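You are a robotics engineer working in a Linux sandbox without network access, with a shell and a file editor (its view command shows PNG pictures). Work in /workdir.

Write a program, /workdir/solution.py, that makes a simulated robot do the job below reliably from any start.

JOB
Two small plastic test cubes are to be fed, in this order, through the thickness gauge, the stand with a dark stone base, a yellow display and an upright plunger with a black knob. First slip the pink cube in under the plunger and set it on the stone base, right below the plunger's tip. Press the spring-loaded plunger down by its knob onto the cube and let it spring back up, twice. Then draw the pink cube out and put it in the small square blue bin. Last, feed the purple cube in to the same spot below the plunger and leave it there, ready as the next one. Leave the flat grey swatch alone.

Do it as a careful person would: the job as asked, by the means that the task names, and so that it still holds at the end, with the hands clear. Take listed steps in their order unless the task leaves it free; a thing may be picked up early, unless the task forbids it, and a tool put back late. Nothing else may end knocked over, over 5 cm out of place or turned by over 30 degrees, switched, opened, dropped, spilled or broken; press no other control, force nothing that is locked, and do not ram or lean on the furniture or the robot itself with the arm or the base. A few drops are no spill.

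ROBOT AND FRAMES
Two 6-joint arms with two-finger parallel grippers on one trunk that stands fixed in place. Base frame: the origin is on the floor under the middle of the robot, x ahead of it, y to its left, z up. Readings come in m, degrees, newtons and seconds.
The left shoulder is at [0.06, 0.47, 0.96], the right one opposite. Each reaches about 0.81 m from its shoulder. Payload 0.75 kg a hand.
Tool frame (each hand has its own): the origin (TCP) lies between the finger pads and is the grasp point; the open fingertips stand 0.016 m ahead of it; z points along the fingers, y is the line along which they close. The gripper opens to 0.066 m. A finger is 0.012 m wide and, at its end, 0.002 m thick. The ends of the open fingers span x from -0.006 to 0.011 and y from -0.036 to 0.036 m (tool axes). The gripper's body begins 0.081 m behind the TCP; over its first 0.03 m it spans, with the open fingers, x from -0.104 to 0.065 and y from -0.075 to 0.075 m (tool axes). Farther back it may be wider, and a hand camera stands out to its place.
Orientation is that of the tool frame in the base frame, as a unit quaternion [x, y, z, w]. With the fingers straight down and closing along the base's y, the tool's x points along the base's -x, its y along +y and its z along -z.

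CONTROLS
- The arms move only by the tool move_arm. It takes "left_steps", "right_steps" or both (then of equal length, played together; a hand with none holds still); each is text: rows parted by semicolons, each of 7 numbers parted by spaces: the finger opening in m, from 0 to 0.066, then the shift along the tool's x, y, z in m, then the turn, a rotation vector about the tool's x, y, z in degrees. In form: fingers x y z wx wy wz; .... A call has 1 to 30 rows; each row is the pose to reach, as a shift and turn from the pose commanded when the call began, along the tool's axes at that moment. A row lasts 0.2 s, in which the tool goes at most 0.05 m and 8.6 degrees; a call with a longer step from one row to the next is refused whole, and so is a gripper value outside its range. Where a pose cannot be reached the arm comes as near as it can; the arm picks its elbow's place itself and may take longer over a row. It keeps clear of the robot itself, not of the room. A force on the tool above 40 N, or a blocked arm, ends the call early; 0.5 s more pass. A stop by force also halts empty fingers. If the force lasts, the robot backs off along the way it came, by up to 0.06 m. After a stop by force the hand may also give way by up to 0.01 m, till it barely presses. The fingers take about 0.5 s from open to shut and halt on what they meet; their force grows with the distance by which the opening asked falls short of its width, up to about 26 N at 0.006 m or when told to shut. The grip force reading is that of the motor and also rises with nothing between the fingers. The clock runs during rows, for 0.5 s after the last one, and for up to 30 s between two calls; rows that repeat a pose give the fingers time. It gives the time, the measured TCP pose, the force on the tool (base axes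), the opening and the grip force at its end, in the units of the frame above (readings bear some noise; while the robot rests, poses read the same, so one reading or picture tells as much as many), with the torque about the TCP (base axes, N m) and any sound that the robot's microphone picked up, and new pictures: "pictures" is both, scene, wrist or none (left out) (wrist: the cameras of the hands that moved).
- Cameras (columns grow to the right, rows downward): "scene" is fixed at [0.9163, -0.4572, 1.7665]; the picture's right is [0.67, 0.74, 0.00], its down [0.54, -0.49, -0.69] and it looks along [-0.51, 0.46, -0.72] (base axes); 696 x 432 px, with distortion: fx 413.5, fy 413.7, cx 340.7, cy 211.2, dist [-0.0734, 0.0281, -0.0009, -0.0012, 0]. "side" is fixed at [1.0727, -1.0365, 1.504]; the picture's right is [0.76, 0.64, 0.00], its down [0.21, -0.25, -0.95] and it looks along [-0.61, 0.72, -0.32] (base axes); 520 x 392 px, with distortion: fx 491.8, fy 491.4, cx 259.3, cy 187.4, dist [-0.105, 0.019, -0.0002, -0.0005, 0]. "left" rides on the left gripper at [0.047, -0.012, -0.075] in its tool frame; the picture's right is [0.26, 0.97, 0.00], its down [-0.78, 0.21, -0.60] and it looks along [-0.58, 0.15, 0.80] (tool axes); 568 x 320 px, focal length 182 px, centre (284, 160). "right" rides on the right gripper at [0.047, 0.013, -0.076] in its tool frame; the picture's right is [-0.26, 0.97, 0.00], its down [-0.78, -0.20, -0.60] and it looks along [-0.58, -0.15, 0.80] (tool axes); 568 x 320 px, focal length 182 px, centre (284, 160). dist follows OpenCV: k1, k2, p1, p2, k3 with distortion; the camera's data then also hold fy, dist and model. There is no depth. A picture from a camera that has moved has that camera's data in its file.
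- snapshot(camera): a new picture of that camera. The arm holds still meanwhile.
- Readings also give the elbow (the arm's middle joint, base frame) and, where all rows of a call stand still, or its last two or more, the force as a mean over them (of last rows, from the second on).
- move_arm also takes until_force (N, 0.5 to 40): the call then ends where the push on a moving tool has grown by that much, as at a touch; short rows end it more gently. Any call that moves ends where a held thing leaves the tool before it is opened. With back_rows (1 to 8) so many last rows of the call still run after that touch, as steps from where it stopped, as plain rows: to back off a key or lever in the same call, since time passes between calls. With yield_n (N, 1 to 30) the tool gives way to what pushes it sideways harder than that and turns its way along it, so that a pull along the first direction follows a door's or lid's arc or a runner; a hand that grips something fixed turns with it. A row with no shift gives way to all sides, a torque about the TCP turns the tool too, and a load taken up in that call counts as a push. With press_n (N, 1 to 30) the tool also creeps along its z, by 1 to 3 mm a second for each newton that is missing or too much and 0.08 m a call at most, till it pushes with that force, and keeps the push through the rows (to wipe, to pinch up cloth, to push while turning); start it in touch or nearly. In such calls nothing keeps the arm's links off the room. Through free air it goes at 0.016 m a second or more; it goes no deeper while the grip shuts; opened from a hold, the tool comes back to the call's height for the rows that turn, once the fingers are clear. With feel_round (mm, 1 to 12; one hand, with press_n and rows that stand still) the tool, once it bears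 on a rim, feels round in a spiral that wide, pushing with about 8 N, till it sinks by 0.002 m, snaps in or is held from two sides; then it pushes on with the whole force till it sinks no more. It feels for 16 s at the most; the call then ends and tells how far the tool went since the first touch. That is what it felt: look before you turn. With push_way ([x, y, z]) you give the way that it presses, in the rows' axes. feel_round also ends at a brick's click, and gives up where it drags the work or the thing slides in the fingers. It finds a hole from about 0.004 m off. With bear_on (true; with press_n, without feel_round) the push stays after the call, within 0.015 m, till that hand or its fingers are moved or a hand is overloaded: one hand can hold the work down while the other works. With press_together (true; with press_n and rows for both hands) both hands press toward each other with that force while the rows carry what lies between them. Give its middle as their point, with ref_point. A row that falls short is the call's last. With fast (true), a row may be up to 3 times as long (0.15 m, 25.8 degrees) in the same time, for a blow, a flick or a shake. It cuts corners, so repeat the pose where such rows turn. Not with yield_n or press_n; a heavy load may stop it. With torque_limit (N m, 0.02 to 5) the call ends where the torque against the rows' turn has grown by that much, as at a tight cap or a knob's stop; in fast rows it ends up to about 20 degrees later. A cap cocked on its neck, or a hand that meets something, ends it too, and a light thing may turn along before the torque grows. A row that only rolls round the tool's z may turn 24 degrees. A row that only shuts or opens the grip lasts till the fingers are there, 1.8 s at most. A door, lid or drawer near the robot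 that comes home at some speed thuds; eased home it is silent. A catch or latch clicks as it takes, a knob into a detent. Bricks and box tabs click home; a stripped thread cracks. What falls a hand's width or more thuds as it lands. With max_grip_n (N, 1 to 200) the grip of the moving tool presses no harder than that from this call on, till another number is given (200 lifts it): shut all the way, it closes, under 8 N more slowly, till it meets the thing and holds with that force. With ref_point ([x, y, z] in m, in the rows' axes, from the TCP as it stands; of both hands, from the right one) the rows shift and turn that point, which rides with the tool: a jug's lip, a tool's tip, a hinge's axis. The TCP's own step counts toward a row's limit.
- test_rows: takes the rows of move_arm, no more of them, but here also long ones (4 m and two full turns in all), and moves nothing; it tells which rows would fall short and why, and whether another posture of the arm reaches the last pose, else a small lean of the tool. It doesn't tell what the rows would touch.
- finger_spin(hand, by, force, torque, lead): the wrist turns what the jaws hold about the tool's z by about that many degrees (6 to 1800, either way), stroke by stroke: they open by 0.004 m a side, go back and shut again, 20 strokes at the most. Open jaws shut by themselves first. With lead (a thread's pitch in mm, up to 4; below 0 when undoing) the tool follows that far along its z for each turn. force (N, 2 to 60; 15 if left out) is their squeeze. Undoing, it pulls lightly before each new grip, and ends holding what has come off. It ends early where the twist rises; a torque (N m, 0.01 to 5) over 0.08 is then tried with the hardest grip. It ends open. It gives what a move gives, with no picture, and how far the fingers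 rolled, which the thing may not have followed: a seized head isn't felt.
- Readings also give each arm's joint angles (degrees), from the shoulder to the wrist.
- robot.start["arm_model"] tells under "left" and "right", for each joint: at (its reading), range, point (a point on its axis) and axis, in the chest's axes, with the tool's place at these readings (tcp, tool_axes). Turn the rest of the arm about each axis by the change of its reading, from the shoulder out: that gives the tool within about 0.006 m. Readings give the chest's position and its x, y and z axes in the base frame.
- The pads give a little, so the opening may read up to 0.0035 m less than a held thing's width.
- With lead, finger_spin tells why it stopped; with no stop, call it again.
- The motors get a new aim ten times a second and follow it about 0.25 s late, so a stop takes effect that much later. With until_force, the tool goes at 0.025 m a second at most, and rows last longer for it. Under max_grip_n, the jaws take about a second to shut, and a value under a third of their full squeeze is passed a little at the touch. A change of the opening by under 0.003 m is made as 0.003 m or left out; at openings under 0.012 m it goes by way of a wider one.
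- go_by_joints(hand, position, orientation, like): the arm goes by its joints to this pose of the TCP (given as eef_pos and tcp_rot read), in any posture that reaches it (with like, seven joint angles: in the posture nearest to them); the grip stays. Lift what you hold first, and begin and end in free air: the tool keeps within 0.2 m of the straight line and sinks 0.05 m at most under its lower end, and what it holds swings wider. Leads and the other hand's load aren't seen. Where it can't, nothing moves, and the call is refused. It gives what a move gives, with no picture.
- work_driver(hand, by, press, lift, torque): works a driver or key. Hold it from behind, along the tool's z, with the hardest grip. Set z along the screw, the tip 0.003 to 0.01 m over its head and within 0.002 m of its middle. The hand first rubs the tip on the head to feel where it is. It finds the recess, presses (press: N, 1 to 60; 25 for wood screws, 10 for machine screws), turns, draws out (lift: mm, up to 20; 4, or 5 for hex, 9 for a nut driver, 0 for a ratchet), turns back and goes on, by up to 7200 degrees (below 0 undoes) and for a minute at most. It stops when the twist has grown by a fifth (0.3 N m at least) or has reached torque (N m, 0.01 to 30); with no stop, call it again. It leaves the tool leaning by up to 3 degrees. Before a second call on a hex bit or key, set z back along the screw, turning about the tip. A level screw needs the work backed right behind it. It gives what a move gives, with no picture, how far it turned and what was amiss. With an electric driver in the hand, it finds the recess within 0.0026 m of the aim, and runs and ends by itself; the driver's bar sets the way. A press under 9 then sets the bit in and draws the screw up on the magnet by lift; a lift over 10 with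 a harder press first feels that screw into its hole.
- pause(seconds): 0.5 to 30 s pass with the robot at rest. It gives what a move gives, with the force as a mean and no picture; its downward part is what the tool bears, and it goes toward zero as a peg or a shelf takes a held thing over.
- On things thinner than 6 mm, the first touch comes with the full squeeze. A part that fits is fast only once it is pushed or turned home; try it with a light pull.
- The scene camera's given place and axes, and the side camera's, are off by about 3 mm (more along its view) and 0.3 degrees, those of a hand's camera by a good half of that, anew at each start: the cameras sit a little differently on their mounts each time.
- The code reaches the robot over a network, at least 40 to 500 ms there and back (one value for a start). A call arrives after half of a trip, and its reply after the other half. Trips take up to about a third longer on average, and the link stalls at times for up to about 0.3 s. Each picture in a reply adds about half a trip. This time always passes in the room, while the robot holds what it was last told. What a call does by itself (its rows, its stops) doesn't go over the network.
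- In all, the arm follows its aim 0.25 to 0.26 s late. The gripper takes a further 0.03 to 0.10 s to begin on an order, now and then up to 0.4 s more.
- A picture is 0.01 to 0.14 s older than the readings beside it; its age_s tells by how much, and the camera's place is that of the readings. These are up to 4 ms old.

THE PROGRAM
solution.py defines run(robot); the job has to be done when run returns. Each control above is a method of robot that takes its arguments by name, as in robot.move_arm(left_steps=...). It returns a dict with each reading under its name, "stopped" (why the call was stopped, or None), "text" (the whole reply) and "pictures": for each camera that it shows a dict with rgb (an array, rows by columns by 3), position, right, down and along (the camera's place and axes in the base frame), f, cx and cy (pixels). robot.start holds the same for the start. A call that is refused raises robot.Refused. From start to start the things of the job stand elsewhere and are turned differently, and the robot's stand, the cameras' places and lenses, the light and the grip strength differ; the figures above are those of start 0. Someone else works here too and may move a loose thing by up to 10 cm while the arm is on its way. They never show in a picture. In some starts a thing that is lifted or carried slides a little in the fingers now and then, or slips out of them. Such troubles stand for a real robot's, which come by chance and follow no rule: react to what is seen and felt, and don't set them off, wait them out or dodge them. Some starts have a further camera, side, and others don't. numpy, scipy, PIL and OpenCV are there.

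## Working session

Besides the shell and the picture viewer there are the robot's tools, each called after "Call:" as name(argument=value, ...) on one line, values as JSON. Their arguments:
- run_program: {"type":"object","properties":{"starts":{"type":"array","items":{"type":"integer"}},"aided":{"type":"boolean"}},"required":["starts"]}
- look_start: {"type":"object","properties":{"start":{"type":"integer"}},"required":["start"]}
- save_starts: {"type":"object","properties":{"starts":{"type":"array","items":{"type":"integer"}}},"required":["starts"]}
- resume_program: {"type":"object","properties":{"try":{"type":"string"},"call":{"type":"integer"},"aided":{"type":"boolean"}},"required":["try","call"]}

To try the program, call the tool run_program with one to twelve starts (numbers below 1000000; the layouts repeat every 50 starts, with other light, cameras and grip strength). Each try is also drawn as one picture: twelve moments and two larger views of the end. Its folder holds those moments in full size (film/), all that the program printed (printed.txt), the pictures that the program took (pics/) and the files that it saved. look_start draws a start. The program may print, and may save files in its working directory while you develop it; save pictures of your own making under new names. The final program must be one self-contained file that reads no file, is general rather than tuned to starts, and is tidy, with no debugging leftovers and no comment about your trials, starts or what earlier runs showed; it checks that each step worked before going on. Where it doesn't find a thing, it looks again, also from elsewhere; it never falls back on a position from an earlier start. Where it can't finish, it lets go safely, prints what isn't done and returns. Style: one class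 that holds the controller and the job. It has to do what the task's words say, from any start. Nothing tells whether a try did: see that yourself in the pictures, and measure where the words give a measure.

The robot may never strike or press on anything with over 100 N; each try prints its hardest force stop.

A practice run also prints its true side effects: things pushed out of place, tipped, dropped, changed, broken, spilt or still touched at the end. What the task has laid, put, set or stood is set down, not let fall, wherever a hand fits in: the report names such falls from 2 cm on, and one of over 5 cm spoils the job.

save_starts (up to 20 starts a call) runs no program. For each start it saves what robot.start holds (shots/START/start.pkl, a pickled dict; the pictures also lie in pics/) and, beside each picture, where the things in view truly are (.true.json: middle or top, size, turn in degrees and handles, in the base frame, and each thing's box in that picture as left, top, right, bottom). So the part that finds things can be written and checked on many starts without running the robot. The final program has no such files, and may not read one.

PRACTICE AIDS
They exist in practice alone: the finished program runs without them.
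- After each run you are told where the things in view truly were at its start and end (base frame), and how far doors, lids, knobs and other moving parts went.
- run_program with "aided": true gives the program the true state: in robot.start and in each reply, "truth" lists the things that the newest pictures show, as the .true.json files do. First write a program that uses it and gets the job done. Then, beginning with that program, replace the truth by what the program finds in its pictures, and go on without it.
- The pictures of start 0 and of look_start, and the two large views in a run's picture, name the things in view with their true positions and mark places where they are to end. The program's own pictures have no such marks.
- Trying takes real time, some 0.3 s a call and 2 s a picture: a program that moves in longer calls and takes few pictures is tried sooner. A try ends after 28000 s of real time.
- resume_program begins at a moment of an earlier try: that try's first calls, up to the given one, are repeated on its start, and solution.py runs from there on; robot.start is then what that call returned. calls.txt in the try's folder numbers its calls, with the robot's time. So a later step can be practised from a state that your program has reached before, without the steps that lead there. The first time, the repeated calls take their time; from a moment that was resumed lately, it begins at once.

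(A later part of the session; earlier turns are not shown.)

Call:
run_program(starts=[110,111,112,113,114,115,116,117])

```text
start 110: the program ran to its end; ended at 255 s after 169 calls; force stops 0; side effects: none; picture: runs/024_start110/film.png
truly, at the start (base frame, m): calibration cube middle [0.361, -0.036, 0.87], turned -28.0 degrees; thickness gauge anvil top [0.469, 0.109, 0.891], turned -45.0 degrees; thickness gauge plunger middle [0.466, 0.106, 1.077], slid to -0.0 (shut 0.0, open 0.055); printed tray middle [0.594, -0.039, 0.882], turned -88.0 degrees; calibration cube middle [0.401, 0.003, 0.87], turned 116.0 degrees; filament dryer lid middle [0.48, 0.488, 1.008], turned to -0.0 degrees (shut 0.0, open 100.0); cable clip middle [0.423, 0.591, 1.346], turned 8.0 degrees; cable clip middle [0.471, 0.592, 1.346], turned -18.0 degrees; hardware cabinet clips drawer middle [0.45, 0.638, 1.353], slid to 0.0 (shut 0.0, open 0.129); dryer heat dial middle [0.398, 0.346, 0.9], turned to 0.0 degrees (shut 0.0, open 120.0); filament dryer middle [0.48, 0.49, 0.907], turned 0.0 degrees; calibration cube middle [0.531, 0.585, 1.349], turned 3.0 degrees; filament dryer start button middle [0.468, 0.354, 0.905], slid to -0.0 (shut 0.0, open 0.005); calibration cube middle [0.563, 0.587, 1.349], turned -6.0 degrees; hardware cabinet belts drawer middle [0.45, 0.638, 1.425], slid to 0.0 (shut 0.0, open 0.129); hardware cabinet cubes drawer middle [0.565, 0.638, 1.353], slid to 0.0 (shut 0.0, open 0.129)
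truly, at the end (base frame, m): calibration cube middle [0.581, -0.042, 0.874], turned -98.0 degrees; thickness gauge anvil top [0.469, 0.109, 0.891], turned -45.0 degrees; thickness gauge plunger middle [0.466, 0.106, 1.077], slid to -0.0 (shut 0.0, open 0.055); printed tray middle [0.594, -0.039, 0.882], turned -88.0 degrees; calibration cube middle [0.47, 0.109, 0.901], turned 125.0 degrees; filament dryer lid middle [0.48, 0.488, 1.008], turned to -0.0 degrees (shut 0.0, open 100.0); dryer heat dial middle [0.398, 0.346, 0.9], turned to 0.0 degrees (shut 0.0, open 120.0); cable clip middle [0.423, 0.591, 1.346], turned 8.0 degrees; filament dryer start button middle [0.468, 0.354, 0.905], slid to -0.0 (shut 0.0, open 0.005); cable clip middle [0.471, 0.592, 1.346], turned -18.0 degrees; filament dryer middle [0.48, 0.49, 0.907], turned 0.0 degrees; hardware cabinet clips drawer middle [0.45, 0.638, 1.353], slid to 0.0 (shut 0.0, open 0.129); calibration cube middle [0.531, 0.585, 1.349], turned 3.0 degrees; colour swatch middle [0.34, 0.2, 0.862], turned 90.0 degrees; shop rag middle [0.441, 0.255, 0.863], its own corners [[0.506, 0.19, 0.861], [0.507, 0.197, 0.862], [0.503, 0.196, 0.862], [0.496, 0.192, 0.863]], 26% lying open; thickness gauge zero button middle [0.439, 0.079, 1.012], slid to -0.0 (shut 0.0, open 0.005)
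truly, parts that move: thickness gauge plunger slides from 0 (shut) to 55 (open) mm: -0 at the start, -0 to 35.7 on the way, -0 at the end; filament dryer lid turns from 0 (shut) to 100 (open) degrees: -0 at the start, -0 to -0 on the way, -0 at the end; hardware cabinet clips drawer slides from 0 (shut) to 129 (open) mm: 0 at the start, 0 to 0 on the way, 0 at the end; dryer heat dial turns from 0 (shut) to 120 (open) degrees: 0 at the start, 0 to 0 on the way, 0 at the end; filament dryer start button slides from 0 (shut) to 5 (open) mm: -0 at the start, -0 to -0 on the way, -0 at the end; hardware cabinet belts drawer slides from 0 (shut) to 129 (open) mm: 0 at the start, 0 to 0 on the way, 0 at the end; hardware cabinet cubes drawer slides from 0 (shut) to 129 (open) mm: 0 at the start, 0 to 0 on the way, 0 at the end; thickness gauge zero button slides from 0 (shut) to 5 (open) mm: -0 at the start, -0 to -0 on the way, -0 at the end

start 111: the program ran to its end; ended at 365 s after 193 calls; force stops 0; side effects: none; picture: runs/024_start111/film.png
truly, at the start (base frame, m): calibration cube middle [0.339, -0.011, 0.87], turned 142.0 degrees; thickness gauge anvil top [0.515, -0.007, 0.891], turned -90.0 degrees; thickness gauge plunger middle [0.511, -0.007, 1.077], slid to -0.0 (shut 0.0, open 0.055); printed tray middle [0.618, -0.24, 0.882], turned -79.0 degrees; calibration cube middle [0.372, -0.065, 0.87], turned 40.0 degrees
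truly, at the end (base frame, m): calibration cube middle [0.618, -0.242, 0.874], turned -78.0 degrees; thickness gauge anvil top [0.515, -0.007, 0.891], turned -90.0 degrees; thickness gauge plunger middle [0.511, -0.007, 1.077], slid to -0.0 (shut 0.0, open 0.055); printed tray middle [0.618, -0.24, 0.882], turned -79.0 degrees; calibration cube middle [0.517, -0.007, 0.901], turned -90.0 degrees; colour swatch middle [0.488, 0.148, 0.862], turned 45.0 degrees
truly, parts that move: thickness gauge plunger slides from 0 (shut) to 55 (open) mm: -0 at the start, -0 to 35.6 on the way, -0 at the end; thickness gauge zero button slides from 0 (shut) to 5 (open) mm: -0 at the start, -0 to -0 on the way, -0 at the end; dryer heat dial turns from 0 (shut) to 120 (open) degrees: 0 at the start, 0 to 0 on the way, 0 at the end; filament dryer start button slides from 0 (shut) to 5 (open) mm: -0 at the start, -0 to -0 on the way, -0 at the end; filament dryer lid turns from 0 (shut) to 100 (open) degrees: -0 at the start, -0 to -0 on the way, -0 at the end; ultrasonic timer dial turns from 0 (shut) to 60 (open) degrees: 0 at the start, 0 to 0 on the way, 0 at the end; ultrasonic cleaner start button slides from 0 (shut) to 5 (open) mm: -0 at the start, -0 to -0 on the way, -0 at the end

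start 112: the program ran to its end; ended at 260 s after 171 calls; force stops 0; side effects: none; picture: runs/024_start112/film.png
truly, at the start (base frame, m): calibration cube middle [0.369, -0.108, 0.87], turned -11.0 degrees; thickness gauge anvil top [0.469, 0.059, 0.891], turned -45.0 degrees; thickness gauge plunger middle [0.466, 0.056, 1.077], slid to -0.0 (shut 0.0, open 0.055); printed tray middle [0.663, -0.051, 0.882], turned 115.0 degrees; calibration cube middle [0.407, -0.1, 0.87], turned 24.0 degrees; cable clip middle [0.423, 0.541, 1.346], turned 8.0 degrees; filament dryer lid middle [0.48, 0.438, 1.008], turned to -0.0 degrees (shut 0.0, open 100.0); cable clip middle [0.471, 0.542, 1.346], turned -18.0 degrees; hardware cabinet clips drawer middle [0.45, 0.588, 1.353], slid to 0.0 (shut 0.0, open 0.129); calibration cube middle [0.531, 0.535, 1.349], turned 3.0 degrees; filament dryer middle [0.48, 0.44, 0.907], turned 0.0 degrees; dryer heat dial middle [0.398, 0.296, 0.9], turned to 0.0 degrees (shut 0.0, open 120.0); hardware cabinet belts drawer middle [0.45, 0.588, 1.425], slid to 0.0 (shut 0.0, open 0.129); calibration cube middle [0.563, 0.537, 1.349], turned -6.0 degrees; filament dryer start button middle [0.468, 0.304, 0.905], slid to -0.0 (shut 0.0, open 0.005); hardware cabinet cubes drawer middle [0.565, 0.588, 1.353], slid to 0.0 (shut 0.0, open 0.129)
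truly, at the end (base frame, m): calibration cube middle [0.664, -0.051, 0.874], turned 36.0 degrees; thickness gauge anvil top [0.469, 0.059, 0.891], turned -45.0 degrees; thickness gauge plunger middle [0.466, 0.056, 1.077], slid to -0.0 (shut 0.0, open 0.055); printed tray middle [0.663, -0.051, 0.882], turned 115.0 degrees; calibration cube middle [0.47, 0.058, 0.901], turned 0.0 degrees; cable clip middle [0.423, 0.541, 1.346], turned 8.0 degrees; filament dryer lid middle [0.48, 0.438, 1.008], turned to -0.0 degrees (shut 0.0, open 100.0); cable clip middle [0.471, 0.542, 1.346], turned -18.0 degrees; hardware cabinet clips drawer middle [0.45, 0.588, 1.353], slid to 0.0 (shut 0.0, open 0.129); calibration cube middle [0.531, 0.535, 1.349], turned 3.0 degrees; filament dryer middle [0.48, 0.44, 0.907], turned 0.0 degrees; dryer heat dial middle [0.398, 0.296, 0.9], turned to 0.0 degrees (shut 0.0, open 120.0); hardware cabinet belts drawer middle [0.45, 0.588, 1.425], slid to 0.0 (shut 0.0, open 0.129); calibration cube middle [0.563, 0.537, 1.349], turned -6.0 degrees; filament dryer start button middle [0.468, 0.304, 0.905], slid to -0.0 (shut 0.0, open 0.005); hardware cabinet cubes drawer middle [0.565, 0.588, 1.353], slid to 0.0 (shut 0.0, open 0.129)
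truly, parts that move: thickness gauge plunger slides from 0 (shut) to 55 (open) mm: -0 at the start, -0 to 35.6 on the way, -0 at the end; filament dryer lid turns from 0 (shut) to 100 (open) degrees: -0 at the start, -0 to -0 on the way, -0 at the end; hardware cabinet clips drawer slides from 0 (shut) to 129 (open) mm: 0 at the start, 0 to 0 on the way, 0 at the end; dryer heat dial turns from 0 (shut) to 120 (open) degrees: 0 at the start, 0 to 0 on the way, 0 at the end; hardware cabinet belts drawer slides from 0 (shut) to 129 (open) mm: 0 at the start, 0 to 0 on the way, 0 at the end; filament dryer start button slides from 0 (shut) to 5 (open) mm: -0 at the start, -0 to -0 on the way, -0 at the end; hardware cabinet cubes drawer slides from 0 (shut) to 129 (open) mm: 0 at the start, 0 to 0 on the way, 0 at the end; thickness gauge zero button slides from 0 (shut) to 5 (open) mm: -0 at the start, -0 to -0 on the way, -0 at the end

start 113: the program ran to its end; ended at 304 s after 170 calls; force stops 0; side effects: none; picture: runs/024_start113/film.png
truly, at the start (base frame, m): calibration cube middle [0.415, 0.067, 0.87], turned -70.0 degrees; thickness gauge anvil top [0.515, -0.007, 0.891], turned -90.0 degrees; thickness gauge plunger middle [0.511, -0.007, 1.077], slid to -0.0 (shut 0.0, open 0.055); printed tray middle [0.625, -0.188, 0.882], turned 159.0 degrees; calibration cube middle [0.395, 0.016, 0.87], turned 172.0 degrees
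truly, at the end (base frame, m): calibration cube middle [0.623, -0.189, 0.874], turned -106.0 degrees; thickness gauge anvil top [0.515, -0.007, 0.891], turned -90.0 degrees; thickness gauge plunger middle [0.511, -0.007, 1.077], slid to -0.0 (shut 0.0, open 0.055); printed tray middle [0.625, -0.188, 0.882], turned 159.0 degrees; calibration cube middle [0.515, -0.006, 0.901], turned 89.0 degrees; colour swatch middle [0.488, 0.148, 0.862], turned 45.0 degrees
truly, parts that move: thickness gauge plunger slides from 0 (shut) to 55 (open) mm: -0 at the start, -0 to 35.5 on the way, -0 at the end; thickness gauge zero button slides from 0 (shut) to 5 (open) mm: -0 at the start, -0 to -0 on the way, -0 at the end; dryer heat dial turns from 0 (shut) to 120 (open) degrees: 0 at the start, 0 to 0 on the way, 0 at the end; filament dryer start button slides from 0 (shut) to 5 (open) mm: -0 at the start, -0 to -0 on the way, -0 at the end; filament dryer lid turns from 0 (shut) to 100 (open) degrees: -0 at the start, -0 to -0 on the way, -0 at the end; ultrasonic timer dial turns from 0 (shut) to 60 (open) degrees: 0 at the start, 0 to 0 on the way, 0 at the end; ultrasonic cleaner start button slides from 0 (shut) to 5 (open) mm: -0 at the start, -0 to -0 on the way, -0 at the end

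start 114: the program ran to its end; ended at 254 s after 177 calls; force stops 0; side effects: none; picture: runs/024_start114/film.png
truly, at the start (base frame, m): calibration cube middle [0.367, 0.071, 0.87], turned -162.0 degrees; thickness gauge anvil top [0.515, 0.064, 0.891], turned -90.0 degrees; thickness gauge plunger middle [0.511, 0.063, 1.077], slid to -0.0 (shut 0.0, open 0.055); printed tray middle [0.61, -0.101, 0.882], turned -70.0 degrees; calibration cube middle [0.427, 0.007, 0.87], turned 70.0 degrees; colour swatch middle [0.488, 0.219, 0.862], turned 45.0 degrees
truly, at the end (base frame, m): calibration cube middle [0.613, -0.1, 0.874], turned -156.0 degrees; thickness gauge anvil top [0.515, 0.063, 0.891], turned -90.0 degrees; thickness gauge plunger middle [0.511, 0.063, 1.077], slid to -0.0 (shut 0.0, open 0.055); printed tray middle [0.61, -0.101, 0.882], turned -70.0 degrees; calibration cube middle [0.514, 0.064, 0.901], turned 81.0 degrees; colour swatch middle [0.488, 0.219, 0.862], turned 45.0 degrees
truly, parts that move: thickness gauge plunger slides from 0 (shut) to 55 (open) mm: -0 at the start, -0 to 35.6 on the way, -0 at the end; filament dryer start button slides from 0 (shut) to 5 (open) mm: -0 at the start, -0 to -0 on the way, -0 at the end; dryer heat dial turns from 0 (shut) to 120 (open) degrees: 0 at the start, 0 to 0 on the way, 0 at the end; thickness gauge zero button slides from 0 (shut) to 5 (open) mm: -0 at the start, -0 to -0 on the way, -0 at the end; filament dryer lid turns from 0 (shut) to 100 (open) degrees: -0 at the start, -0 to -0 on the way, -0 at the end; ultrasonic timer dial turns from 0 (shut) to 60 (open) degrees: 0 at the start, 0 to 0 on the way, 0 at the end; ultrasonic cleaner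 start button slides from 0 (shut) to 5 (open) mm: -0 at the start, -0 to -0 on the way, -0 at the end

start 115: the program ran to its end; ended at 240 s after 153 calls; force stops 0; side effects: none; picture: runs/024_start115/film.png
truly, at the start (base frame, m): calibration cube middle [0.348, -0.021, 0.87], turned -110.0 degrees; thickness gauge anvil top [0.469, 0.059, 0.891], turned -45.0 degrees; thickness gauge plunger middle [0.466, 0.056, 1.077], slid to -0.0 (shut 0.0, open 0.055); printed tray middle [0.53, -0.082, 0.882], turned -113.0 degrees; calibration cube middle [0.435, -0.084, 0.87], turned -110.0 degrees; cable clip middle [0.423, 0.541, 1.346], turned 8.0 degrees; filament dryer lid middle [0.48, 0.438, 1.008], turned to -0.0 degrees (shut 0.0, open 100.0); cable clip middle [0.425, 0.585, 1.346], turned 9.0 degrees; cable clip middle [0.471, 0.542, 1.346], turned -18.0 degrees; hardware cabinet clips drawer middle [0.45, 0.588, 1.353], slid to 0.0 (shut 0.0, open 0.129); calibration cube middle [0.531, 0.535, 1.349], turned 3.0 degrees; filament dryer middle [0.48, 0.44, 0.907], turned 0.0 degrees; dryer heat dial middle [0.398, 0.296, 0.9], turned to 0.0 degrees (shut 0.0, open 120.0); hardware cabinet belts drawer middle [0.45, 0.588, 1.425], slid to 0.0 (shut 0.0, open 0.129); filament dryer start button middle [0.468, 0.304, 0.905], slid to -0.0 (shut 0.0, open 0.005); hardware cabinet cubes drawer middle [0.565, 0.588, 1.353], slid to 0.0 (shut 0.0, open 0.129)
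truly, at the end (base frame, m): calibration cube middle [0.528, -0.082, 0.874], turned -34.0 degrees; thickness gauge anvil top [0.469, 0.059, 0.891], turned -45.0 degrees; thickness gauge plunger middle [0.466, 0.056, 1.077], slid to -0.0 (shut 0.0, open 0.055); printed tray middle [0.53, -0.082, 0.882], turned -113.0 degrees; calibration cube middle [0.47, 0.06, 0.901], turned -145.0 degrees; cable clip middle [0.423, 0.541, 1.346], turned 8.0 degrees; filament dryer lid middle [0.48, 0.438, 1.008], turned to -0.0 degrees (shut 0.0, open 100.0); cable clip middle [0.425, 0.585, 1.346], turned 9.0 degrees; cable clip middle [0.471, 0.542, 1.346], turned -18.0 degrees; hardware cabinet clips drawer middle [0.45, 0.588, 1.353], slid to 0.0 (shut 0.0, open 0.129); calibration cube middle [0.531, 0.535, 1.349], turned 3.0 degrees; filament dryer middle [0.48, 0.44, 0.907], turned 0.0 degrees; dryer heat dial middle [0.398, 0.296, 0.9], turned to 0.0 degrees (shut 0.0, open 120.0); hardware cabinet belts drawer middle [0.45, 0.588, 1.425], slid to 0.0 (shut 0.0, open 0.129); filament dryer start button middle [0.468, 0.304, 0.905], slid to -0.0 (shut 0.0, open 0.005); hardware cabinet cubes drawer middle [0.565, 0.588, 1.353], slid to 0.0 (shut 0.0, open 0.129)
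truly, parts that move: thickness gauge plunger slides from 0 (shut) to 55 (open) mm: -0 at the start, -0 to 35.5 on the way, -0 at the end; filament dryer lid turns from 0 (shut) to 100 (open) degrees: -0 at the start, -0 to -0 on the way, -0 at the end; hardware cabinet clips drawer slides from 0 (shut) to 129 (open) mm: 0 at the start, 0 to 0 on the way, 0 at the end; dryer heat dial turns from 0 (shut) to 120 (open) degrees: 0 at the start, 0 to 0 on the way, 0 at the end; hardware cabinet belts drawer slides from 0 (shut) to 129 (open) mm: 0 at the start, 0 to 0 on the way, 0 at the end; filament dryer start button slides from 0 (shut) to 5 (open) mm: -0 at the start, -0 to -0 on the way, -0 at the end; hardware cabinet cubes drawer slides from 0 (shut) to 129 (open) mm: 0 at the start, 0 to 0 on the way, 0 at the end; thickness gauge zero button slides from 0 (shut) to 5 (open) mm: -0 at the start, -0 to -0 on the way, -0 at the end

start 116: the program ran to its end; ended at 406 s after 252 calls; force stops 0; side effects: none; picture: runs/024_start116/film.png
truly, at the start (base frame, m): calibration cube middle [0.397, 0.056, 0.87], turned -21.0 degrees; thickness gauge anvil top [0.515, -0.007, 0.891], turned -90.0 degrees; thickness gauge plunger middle [0.511, -0.007, 1.077], slid to -0.0 (shut 0.0, open 0.055); printed tray middle [0.612, -0.197, 0.882], turned -131.0 degrees; calibration cube middle [0.424, -0.052, 0.87], turned -132.0 degrees
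truly, at the end (base frame, m): calibration cube middle [0.615, -0.201, 0.874], turned 139.0 degrees; thickness gauge anvil top [0.515, -0.007, 0.891], turned -90.0 degrees; thickness gauge plunger middle [0.511, -0.007, 1.077], slid to -0.0 (shut 0.0, open 0.055); printed tray middle [0.612, -0.197, 0.882], turned -131.0 degrees; calibration cube middle [0.516, -0.007, 0.901], turned 179.0 degrees; colour swatch middle [0.488, 0.148, 0.862], turned 45.0 degrees
truly, parts that move: thickness gauge plunger slides from 0 (shut) to 55 (open) mm: -0 at the start, -0 to 35.6 on the way, -0 at the end; thickness gauge zero button slides from 0 (shut) to 5 (open) mm: -0 at the start, -0 to -0 on the way, -0 at the end; dryer heat dial turns from 0 (shut) to 120 (open) degrees: 0 at the start, 0 to 0 on the way, 0 at the end; filament dryer start button slides from 0 (shut) to 5 (open) mm: -0 at the start, -0 to -0 on the way, -0 at the end; filament dryer lid turns from 0 (shut) to 100 (open) degrees: -0 at the start, -0 to -0 on the way, -0 at the end; ultrasonic timer dial turns from 0 (shut) to 60 (open) degrees: 0 at the start, 0 to 0 on the way, 0 at the end; ultrasonic cleaner start button slides from 0 (shut) to 5 (open) mm: -0 at the start, -0 to -0 on the way, -0 at the end
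set the purple cube under the plunger: the purple cube isn't right below the tip

start 117: the program ran to its end; ended at 409 s after 227 calls; force stops 0; side effects: none; picture: runs/024_start117/film.png
truly, at the start (base frame, m): calibration cube middle [0.415, -0.091, 0.87], turned 62.0 degrees; thickness gauge anvil top [0.469, 0.059, 0.891], turned -45.0 degrees; thickness gauge plunger middle [0.466, 0.056, 1.077], slid to -0.0 (shut 0.0, open 0.055); printed tray middle [0.646, -0.025, 0.882], turned -85.0 degrees; calibration cube middle [0.448, -0.04, 0.87], turned -127.0 degrees; cable clip middle [0.423, 0.541, 1.346], turned 8.0 degrees; filament dryer lid middle [0.48, 0.438, 1.008], turned to -0.0 degrees (shut 0.0, open 100.0); cable clip middle [0.425, 0.585, 1.346], turned 9.0 degrees; cable clip middle [0.471, 0.542, 1.346], turned -18.0 degrees; hardware cabinet clips drawer middle [0.45, 0.588, 1.353], slid to 0.0 (shut 0.0, open 0.129); calibration cube middle [0.531, 0.535, 1.349], turned 3.0 degrees; filament dryer middle [0.48, 0.44, 0.907], turned 0.0 degrees; calibration cube middle [0.533, 0.577, 1.349], turned 12.0 degrees; dryer heat dial middle [0.398, 0.296, 0.9], turned to 0.0 degrees (shut 0.0, open 120.0); hardware cabinet belts drawer middle [0.45, 0.588, 1.425], slid to 0.0 (shut 0.0, open 0.129); calibration cube middle [0.563, 0.537, 1.349], turned -6.0 degrees
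truly, at the end (base frame, m): calibration cube middle [0.639, -0.01, 0.874], turned 76.0 degrees; thickness gauge anvil top [0.469, 0.059, 0.891], turned -45.0 degrees; thickness gauge plunger middle [0.466, 0.056, 1.077], slid to -0.0 (shut 0.0, open 0.055); printed tray middle [0.646, -0.025, 0.882], turned -85.0 degrees; calibration cube middle [0.469, 0.06, 0.901], turned -145.0 degrees; cable clip middle [0.423, 0.541, 1.346], turned 8.0 degrees; filament dryer lid middle [0.48, 0.438, 1.008], turned to -0.0 degrees (shut 0.0, open 100.0); cable clip middle [0.425, 0.585, 1.346], turned 9.0 degrees; cable clip middle [0.471, 0.542, 1.346], turned -18.0 degrees; hardware cabinet clips drawer middle [0.45, 0.588, 1.353], slid to 0.0 (shut 0.0, open 0.129); calibration cube middle [0.531, 0.535, 1.349], turned 3.0 degrees; filament dryer middle [0.48, 0.44, 0.907], turned 0.0 degrees; calibration cube middle [0.533, 0.577, 1.349], turned 12.0 degrees; dryer heat dial middle [0.398, 0.296, 0.9], turned to 0.0 degrees (shut 0.0, open 120.0); hardware cabinet belts drawer middle [0.45, 0.588, 1.425], slid to 0.0 (shut 0.0, open 0.129); calibration cube middle [0.563, 0.537, 1.349], turned -6.0 degrees
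truly, parts that move: thickness gauge plunger slides from 0 (shut) to 55 (open) mm: -0 at the start, -0 to 35.6 on the way, -0 at the end; filament dryer lid turns from 0 (shut) to 100 (open) degrees: -0 at the start, -0 to -0 on the way, -0 at the end; hardware cabinet clips drawer slides from 0 (shut) to 129 (open) mm: 0 at the start, 0 to 0 on the way, 0 at the end; dryer heat dial turns from 0 (shut) to 120 (open) degrees: 0 at the start, 0 to 0 on the way, 0 at the end; hardware cabinet belts drawer slides from 0 (shut) to 129 (open) mm: 0 at the start, 0 to 0 on the way, 0 at the end; thickness gauge zero button slides from 0 (shut) to 5 (open) mm: -0 at the start, -0 to -0 on the way, -0 at the end; filament dryer start button slides from 0 (shut) to 5 (open) mm: -0 at the start, -0 to -0 on the way, -0 at the end
set the purple cube under the plunger: the purple cube isn't right below the tip
```

```bash
cd /workdir && ls && python3 sm.py 024 2>&1 | head -150
```

```text
base.py
binx.py
build.sh
calib.py
cam.py
colstat.py
crops.py
fake.py
ff.sh
fit0.py
hc.py
joined
kin.py
mont.py
msk.py
old
ov.py
p_arm.py
p_dbg.py
p_drop.py
p_geom.py
p_job.py
p_vision.py
pics
runs
shots
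sm.py
solution.py
start0
summ.py
t1.py
t2.py
t3.py
t4.py
t5.py
t6.py
tv.py
tv2.py
vis.py
w
zc.py
024_start110 F27 ('r', '13.7') MOVED-bin[48, -15, 0]@18 MOVED-bin[-34, 7, 0]@71 pi0.6 | pi0.6 | pi1.1 | | pu1.2 |
024_start111 F28 ('r', '4.5') pi0.7 | pi1.1 | pi1.4 | | pu2.2 |
024_start112 F26 ('r', '29.8') pi1.7 | pi1.9 | pi1.6 | | pu1.0 |
024_start113 F29 ('r', '13.0') slide[1.0, 0.0, 2.0]/8@51 pi0.1 | pi0.6 | pi1.1 | | pu2.0 |
024_start114 F30 ('r', '8.4') slide[2.0, 0.0, 1.0]/-1@41 pi2.4 | pi2.2 | pi1.9 | | pu1.5 |
024_start115 F27 ('r', '4.2') pi1.0 | pi1.2 | pi1.1 | | pu1.7 |
024_start116 F27 ('r', '3.7') MOVED-pink[43, 52, 0]@25 <set aside left@40> slide[2.0, 0.0, 2.0]/13@82 slide[-2.0, -0.0, -2.0]/-16@90 pi0.7 | pi0.7 | pi0.7 | | pu5.0 <the purple cube isn't right below the tip@338> pu5.0 pu1.4 |
024_start117 F27 ('r', '32.0') LOST'pink'@32 MOVED-pink[-46, 71, 0]@52 pi1.9 | pi1.7 | pi1.6 | | pu4.6 <the purple cube isn't right below the tip@328> pu4.6 pu1.6 |
```

```bash
cd /workdir && cat build.sh && wc -l p_*.py && cat p_geom.py p_arm.py
```

```text
cd /workdir; cat p_geom.py p_vision.py p_arm.py p_job.py > solution.py
[ "$1" = dbg ] && cat p_dbg.py >> solution.py
python3 -c "import solution"
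  132 p_arm.py
   52 p_dbg.py
   15 p_drop.py
  108 p_geom.py
  937 p_job.py
  324 p_vision.py
 1568 total
"""Feed two test cubes through a thickness gauge with a two-armed robot.

The things are found by fitting edge models to the pictures. Every hand picture
of the gauge also refines the arm's joint offsets, so that the hand can be put
where it is wanted although its readings are several degrees off.

Poses are 4 x 4 matrices in the base frame; lengths are in m, angles in radians.
"""
from contextlib import suppress
from functools import partial
from itertools import chain, combinations, product
from types import SimpleNamespace

import cv2
import numpy as np
from scipy.ndimage import gaussian_filter1d, minimum_filter
from scipy.spatial.transform import Rotation

DEG = np.pi / 180
UP = np.array([0.0, 0.0, 1.0])
HANDS = ("right", "left")

# The things, each in its own frame. The gauge's origin is on the stone under
# the plunger's tip, with x toward the column and z up. Boxes are (low, high).
BENCH = 0.86
CUBE = 0.02
STONE_HEIGHT = 0.031
BIN_HEIGHT = 0.045
BIN_HALF = 0.041
BIN_WALL = 0.003
BIN_FLOOR = 0.004
CUBE_BOX = ([-CUBE / 2] * 3, [CUBE / 2] * 3)
BIN_BOX = ([-BIN_HALF, -BIN_HALF, 0.0], [BIN_HALF, BIN_HALF, BIN_HEIGHT])
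PLUNGER_GAP = 0.055
KNOB_TOP = 0.249
GAUGE_PARTS = {
    "stone": ([-0.05, -0.055, -0.029], [0.09, 0.055, 0.0]),
    "display": ([-0.0342, -0.036, 0.107], [-0.0062, 0.036, 0.1717]),
    "button": ([-0.047, -0.01, 0.112], [-0.03, 0.01, 0.132]),
    "sleeve": ([-0.007, -0.009, 0.111], [0.009, 0.009, 0.169]),
    "bracket": ([0.009, -0.0136, 0.1325], [0.08, 0.0136, 0.156]),
    "column": ([0.0546, -0.011, 0.0], [0.0766, 0.011, 0.1915]),
    "plunger": ([-0.0038, -0.0038, 0.056], [0.0038, 0.0038, 0.238]),
    "knob": ([-0.0128, -0.0128, 0.238], [0.0128, 0.0128, KNOB_TOP]),
}
SOLIDS = {"gauge": [GAUGE_PARTS[part] for part in ("stone", "display", "column")],
          "bin": [BIN_BOX], "pink": [CUBE_BOX], "purple": [CUBE_BOX]}
SCREEN = SimpleNamespace(x=-0.0364, half=0.0321, low=0.1397, high=0.1635, bezel=0.0027)


# ---------------------------------------------------------------- geometry

def frame(rotation=np.eye(3), position=(0.0, 0.0, 0.0)):
    """Pose, or stack of poses, from rotation and position."""
    pose = np.zeros(np.broadcast_shapes(np.shape(rotation)[:-2], np.shape(position)[:-1]) + (4, 4))
    pose[..., :3, :3], pose[..., :3, 3], pose[..., 3, 3] = rotation, position, 1.0
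    return pose


def turn(axis, angle):
    """Rotation, or stack of rotations, about axis 0, 1 or 2."""
    b, c = (axis + 1) % 3, (axis + 2) % 3
    rotation = np.zeros(np.shape(angle) + (3, 3))
    rotation[..., axis, axis] = 1.0
    rotation[..., b, b] = rotation[..., c, c] = np.cos(angle)
    rotation[..., c, b], rotation[..., b, c] = np.sin(angle), -np.sin(angle)
    return rotation


def nudged(pose, step):
    """The pose after a shift and a turn along its own axes."""
    return pose @ frame(Rotation.from_rotvec(step[3:]).as_matrix(), step[:3])


def step_between(first, second):
    """The shift and turn that `nudged` needs to take `first` to `second`."""
    change = np.linalg.inv(first) @ second
    return np.r_[change[:3, 3], Rotation.from_matrix(change[:3, :3]).as_rotvec()]


def shifted(pose, shift):
    return frame(pose[..., :3, :3], pose[..., :3, 3] + shift)


def placed(pose, points):
    """Points of a frame, in the frame that its pose is given in."""
    return np.asarray(points) @ np.swapaxes(pose[..., :3, :3], -1, -2) + pose[..., None, :3, 3]


def local(pose, points):
    return (points - pose[:3, 3]) @ pose[:3, :3]


def heading(pose):
    return np.arctan2(pose[1, 0], pose[0, 0])


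def unit(vectors):
    return vectors / np.maximum(np.linalg.norm(vectors, axis=-1, keepdims=True), 1e-12)


def box_distance(points, box):
    """Signed distance of points from a box."""
    x, y, z = (np.abs(points[..., k] - (low + high) / 2) - (high - low) / 2 for k, (low, high) in enumerate(zip(*box)))
    outside = np.sqrt(np.maximum(x, 0) ** 2 + np.maximum(y, 0) ** 2 + np.maximum(z, 0) ** 2)
    return outside + np.minimum(np.maximum(np.maximum(x, y), z), 0)


# --------------------------------------------------------------------- arm

# Joints: waist, shoulder, elbow, forearm roll, wrist pitch, wrist roll. The limits keep
# off the ends of the ranges, the stretched elbow and the straight wrist.
JOINTS_LOW = np.array([-120, -70, 30, -168, 13, -168]) * DEG
JOINTS_HIGH = np.array([120, 66, 150, 168, 120, 168]) * DEG
LEVERS = np.array([0.6, 0.6, 0.45, 0.1, 0.2, 0.04])
LINK_TO_TOOL = turn(1, np.pi / 2)
# How far the command leads a joint that moves down its range (first row) or up it.
USUAL_LAG = np.array([[-0.18, -1.8, -0.4, -0.15, -0.3, -0.2], [0.18, 0.1, 0.2, 0.15, 0.25, 0.2]]) * DEG
LAG_RANGE = np.array([0.4, 1.6, 0.8, 1.0, 0.8, 1.0]) * DEG


def arm_geometry(start, hand):
    model = start["arm_model"][hand]
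    shoulder, elbow, wrist = np.array(model["point"])[[1, 3, 5]]
    upper = elbow - shoulder
    return SimpleNamespace(
        shoulder=shoulder + start["chest position"], upper=np.linalg.norm(upper),
        fore=np.linalg.norm(wrist - elbow), tool=np.linalg.norm(model["tcp"] - wrist),
        lean=np.arctan2(np.hypot(*upper[:2]) * np.sign(upper[0]), upper[2]) - model["at"][1] * DEG)


def forward(arm, joints):
    """Tool pose, elbow and wrist centre for joint angles, or for a stack of them."""
    q = np.moveaxis(joints, -1, 0)
    waist = turn(2, q[0])
    forearm = waist @ turn(1, q[1] + q[2] - np.pi / 2)
    elbow = arm.shoulder + arm.upper * (waist @ turn(1, q[1] + arm.lean))[..., 2]
    wrist = elbow + arm.fore * forearm[..., 0]
    rotation = forearm @ turn(0, q[3]) @ turn(1, q[4]) @ turn(0, q[5]) @ LINK_TO_TOOL
    return frame(rotation, wrist + arm.tool * rotation[..., 2]), elbow, wrist


def inverse(arm, pose):
    """Joint angles for a tool pose, or a stack; beyond reach the elbow is all but straight."""
    x, y, z = np.moveaxis(pose[..., :3, 3] - arm.tool * pose[..., :3, 2] - arm.shoulder, -1, 0)
    waist, rise = np.arctan2(y, x), np.arctan2(z, np.hypot(x, y))
    span = np.clip(np.sqrt(x * x + y * y + z * z), 0.1, 0.992 * (arm.upper + arm.fore))
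    shoulder = (np.pi / 2 - arm.lean - rise
                - np.arccos((arm.upper ** 2 + span ** 2 - arm.fore ** 2) / (2 * arm.upper * span)))
    dip = np.arccos((arm.fore ** 2 + span ** 2 - arm.upper ** 2) / (2 * arm.fore * span)) - rise
    rest = np.swapaxes(turn(2, waist) @ turn(1, dip), -1, -2) @ pose[..., :3, :3] @ LINK_TO_TOOL.T
    return np.stack([waist, shoulder, dip + np.pi / 2 - shoulder,
                     np.arctan2(rest[..., 1, 0], -rest[..., 2, 0]), np.arccos(rest[..., 0, 0].clip(-1, 1)),
                     np.arctan2(rest[..., 0, 1], rest[..., 0, 2])], axis=-1)


def straightened(arm, path):
    """A joint path with the first three joints changed so that the tool point keeps to a straight line."""
    line = np.linspace(*forward(arm, path[[0, -1]])[0][:, :3, 3], len(path))
    for _ in range(12):
        path = path + (inverse(arm, frame(forward(arm, path)[0][:, :3, :3], line)) - path) * [0.5, 0.5, 0.5, 0, 0, 0]
    return path


def paced(arm, path):
    """A joint path resampled into rows of even, moderate speed."""
    moves = np.linalg.norm(np.diff(forward(arm, path)[0][:, :3, 3], axis=0), axis=1)
    turns = np.abs(np.diff(path, axis=0)) / (np.array([3, 3, 4, 8, 5, 8]) * DEG)
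    clock = np.r_[0, np.cumsum(np.maximum(moves / 0.025, turns.max(axis=1)) + 1e-6)]
    ticks = np.linspace(0, clock[-1], int(clock[-1]) + 2)[1:]
    return np.stack([np.interp(ticks, clock, joint) for joint in path.T], axis=1)


def cheapest_walk(costs):
    """Indices of the cheapest walk through a lattice, from its first node to the end of its first axis."""
    to_go = np.full(costs.shape, np.inf)
    to_go[-1, 0, 0] = 0.0
    for _ in range(2 * sum(costs.shape)):
        to_go = np.minimum(to_go, minimum_filter(to_go, 3, mode="nearest") + costs)
    walk, steps = [np.zeros(3, int)], np.array(list(product((-1, 0, 1), repeat=3)))
    while to_go[tuple(walk[-1])] > 0:
        around = np.clip(walk[-1] + steps, 0, np.array(costs.shape) - 1)
        walk.append(around[to_go[tuple(around.T)].argmin()])
    return tuple(np.transpose(walk))


def pointing(azimuth, pitch):
    """Tool rotation with the fingers `pitch` below level, closing along a level line."""
    return turn(2, azimuth) @ turn(1, pitch) @ LINK_TO_TOOL


def holding_at(rotation, tool_point, target):
    """Tool pose with this rotation that brings a point of the tool to the target."""
    return frame(rotation, target - rotation @ tool_point)


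def level_ahead(pose):
    return unit(pose[..., :3, 2] * [1, 1, 0])


def skin(box, spacing):
    """Points spread over the edges of a box."""
    grids = [np.linspace(a, b, int(np.ceil((b - a) / spacing)) + 1) for a, b in zip(*box)]
    points = np.array(list(product(*grids)))
    return points[(np.isclose(points, box[0]) | np.isclose(points, box[1])).sum(axis=1) >= 2]


# A finger's cross-sections in the tool frame: z, then the range of x and of y from the pad.
FINGER = np.array([[-0.075, -0.028, 0.028, 0.009, 0.042], [-0.064, -0.028, 0.028, 0.009, 0.042],
                   [-0.058, -0.028, 0.028, 0.007, 0.027], [-0.048, -0.028, 0.028, 0.007, 0.027],
                   [-0.037, -0.023, 0.02, 0.006, 0.022], [0.016, -0.002, 0.009, 0.0, 0.002]])
HAND_BODY = np.vstack([
    skin(([-0.035, -0.075, -0.095], [0.035, 0.075, -0.072]), 0.02),
    skin(([-0.04, -0.035, -0.165], [0.03, 0.035, -0.095]), 0.035),
    skin(([0.04, -0.026, -0.097], [0.065, 0.026, -0.078]), 0.011),
    placed(frame(turn(1, 25 * DEG), [-0.104, 0.0, -0.094]), skin(([0, -0.023, -0.024], [0.06, 0.023, 0]), 0.016)),
])


def finger_sections(opening, depths):
    """Tool-frame corners of the fingers' cross-sections: (finger, section, corner, xyz)."""
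    x_low, x_high, y_low, y_high = (np.interp(depths, FINGER[:, 0], column) for column in FINGER.T[1:])
    corners = np.stack([np.c_[x, y + opening / 2, depths] for x in (x_low, x_high) for y in (y_low, y_high)], axis=1)
    return np.stack([corners, corners * [1, -1, 1]])


def hand_points(opening, held):
    """Tool-frame points on the hand, at one opening or several, and on the cube at pose `held` in it."""
    fingers = [finger_sections(width, np.linspace(-0.075, 0.016, 19)).reshape(-1, 3) for width in np.ravel(opening)]
    cube = [] if held is None else [placed(held, skin(CUBE_BOX, CUBE / 2))]
    return np.vstack([HAND_BODY, *fingers, *cube])


def bin_walls():
    inner = BIN_HALF - BIN_WALL
    return [box for a, b in ((-BIN_HALF, -inner), (inner, BIN_HALF))
            for box in (([a, -BIN_HALF, 0], [b, BIN_HALF, BIN_HEIGHT]),
                        ([-BIN_HALF, a, 0], [BIN_HALF, b, BIN_HEIGHT]))]
```

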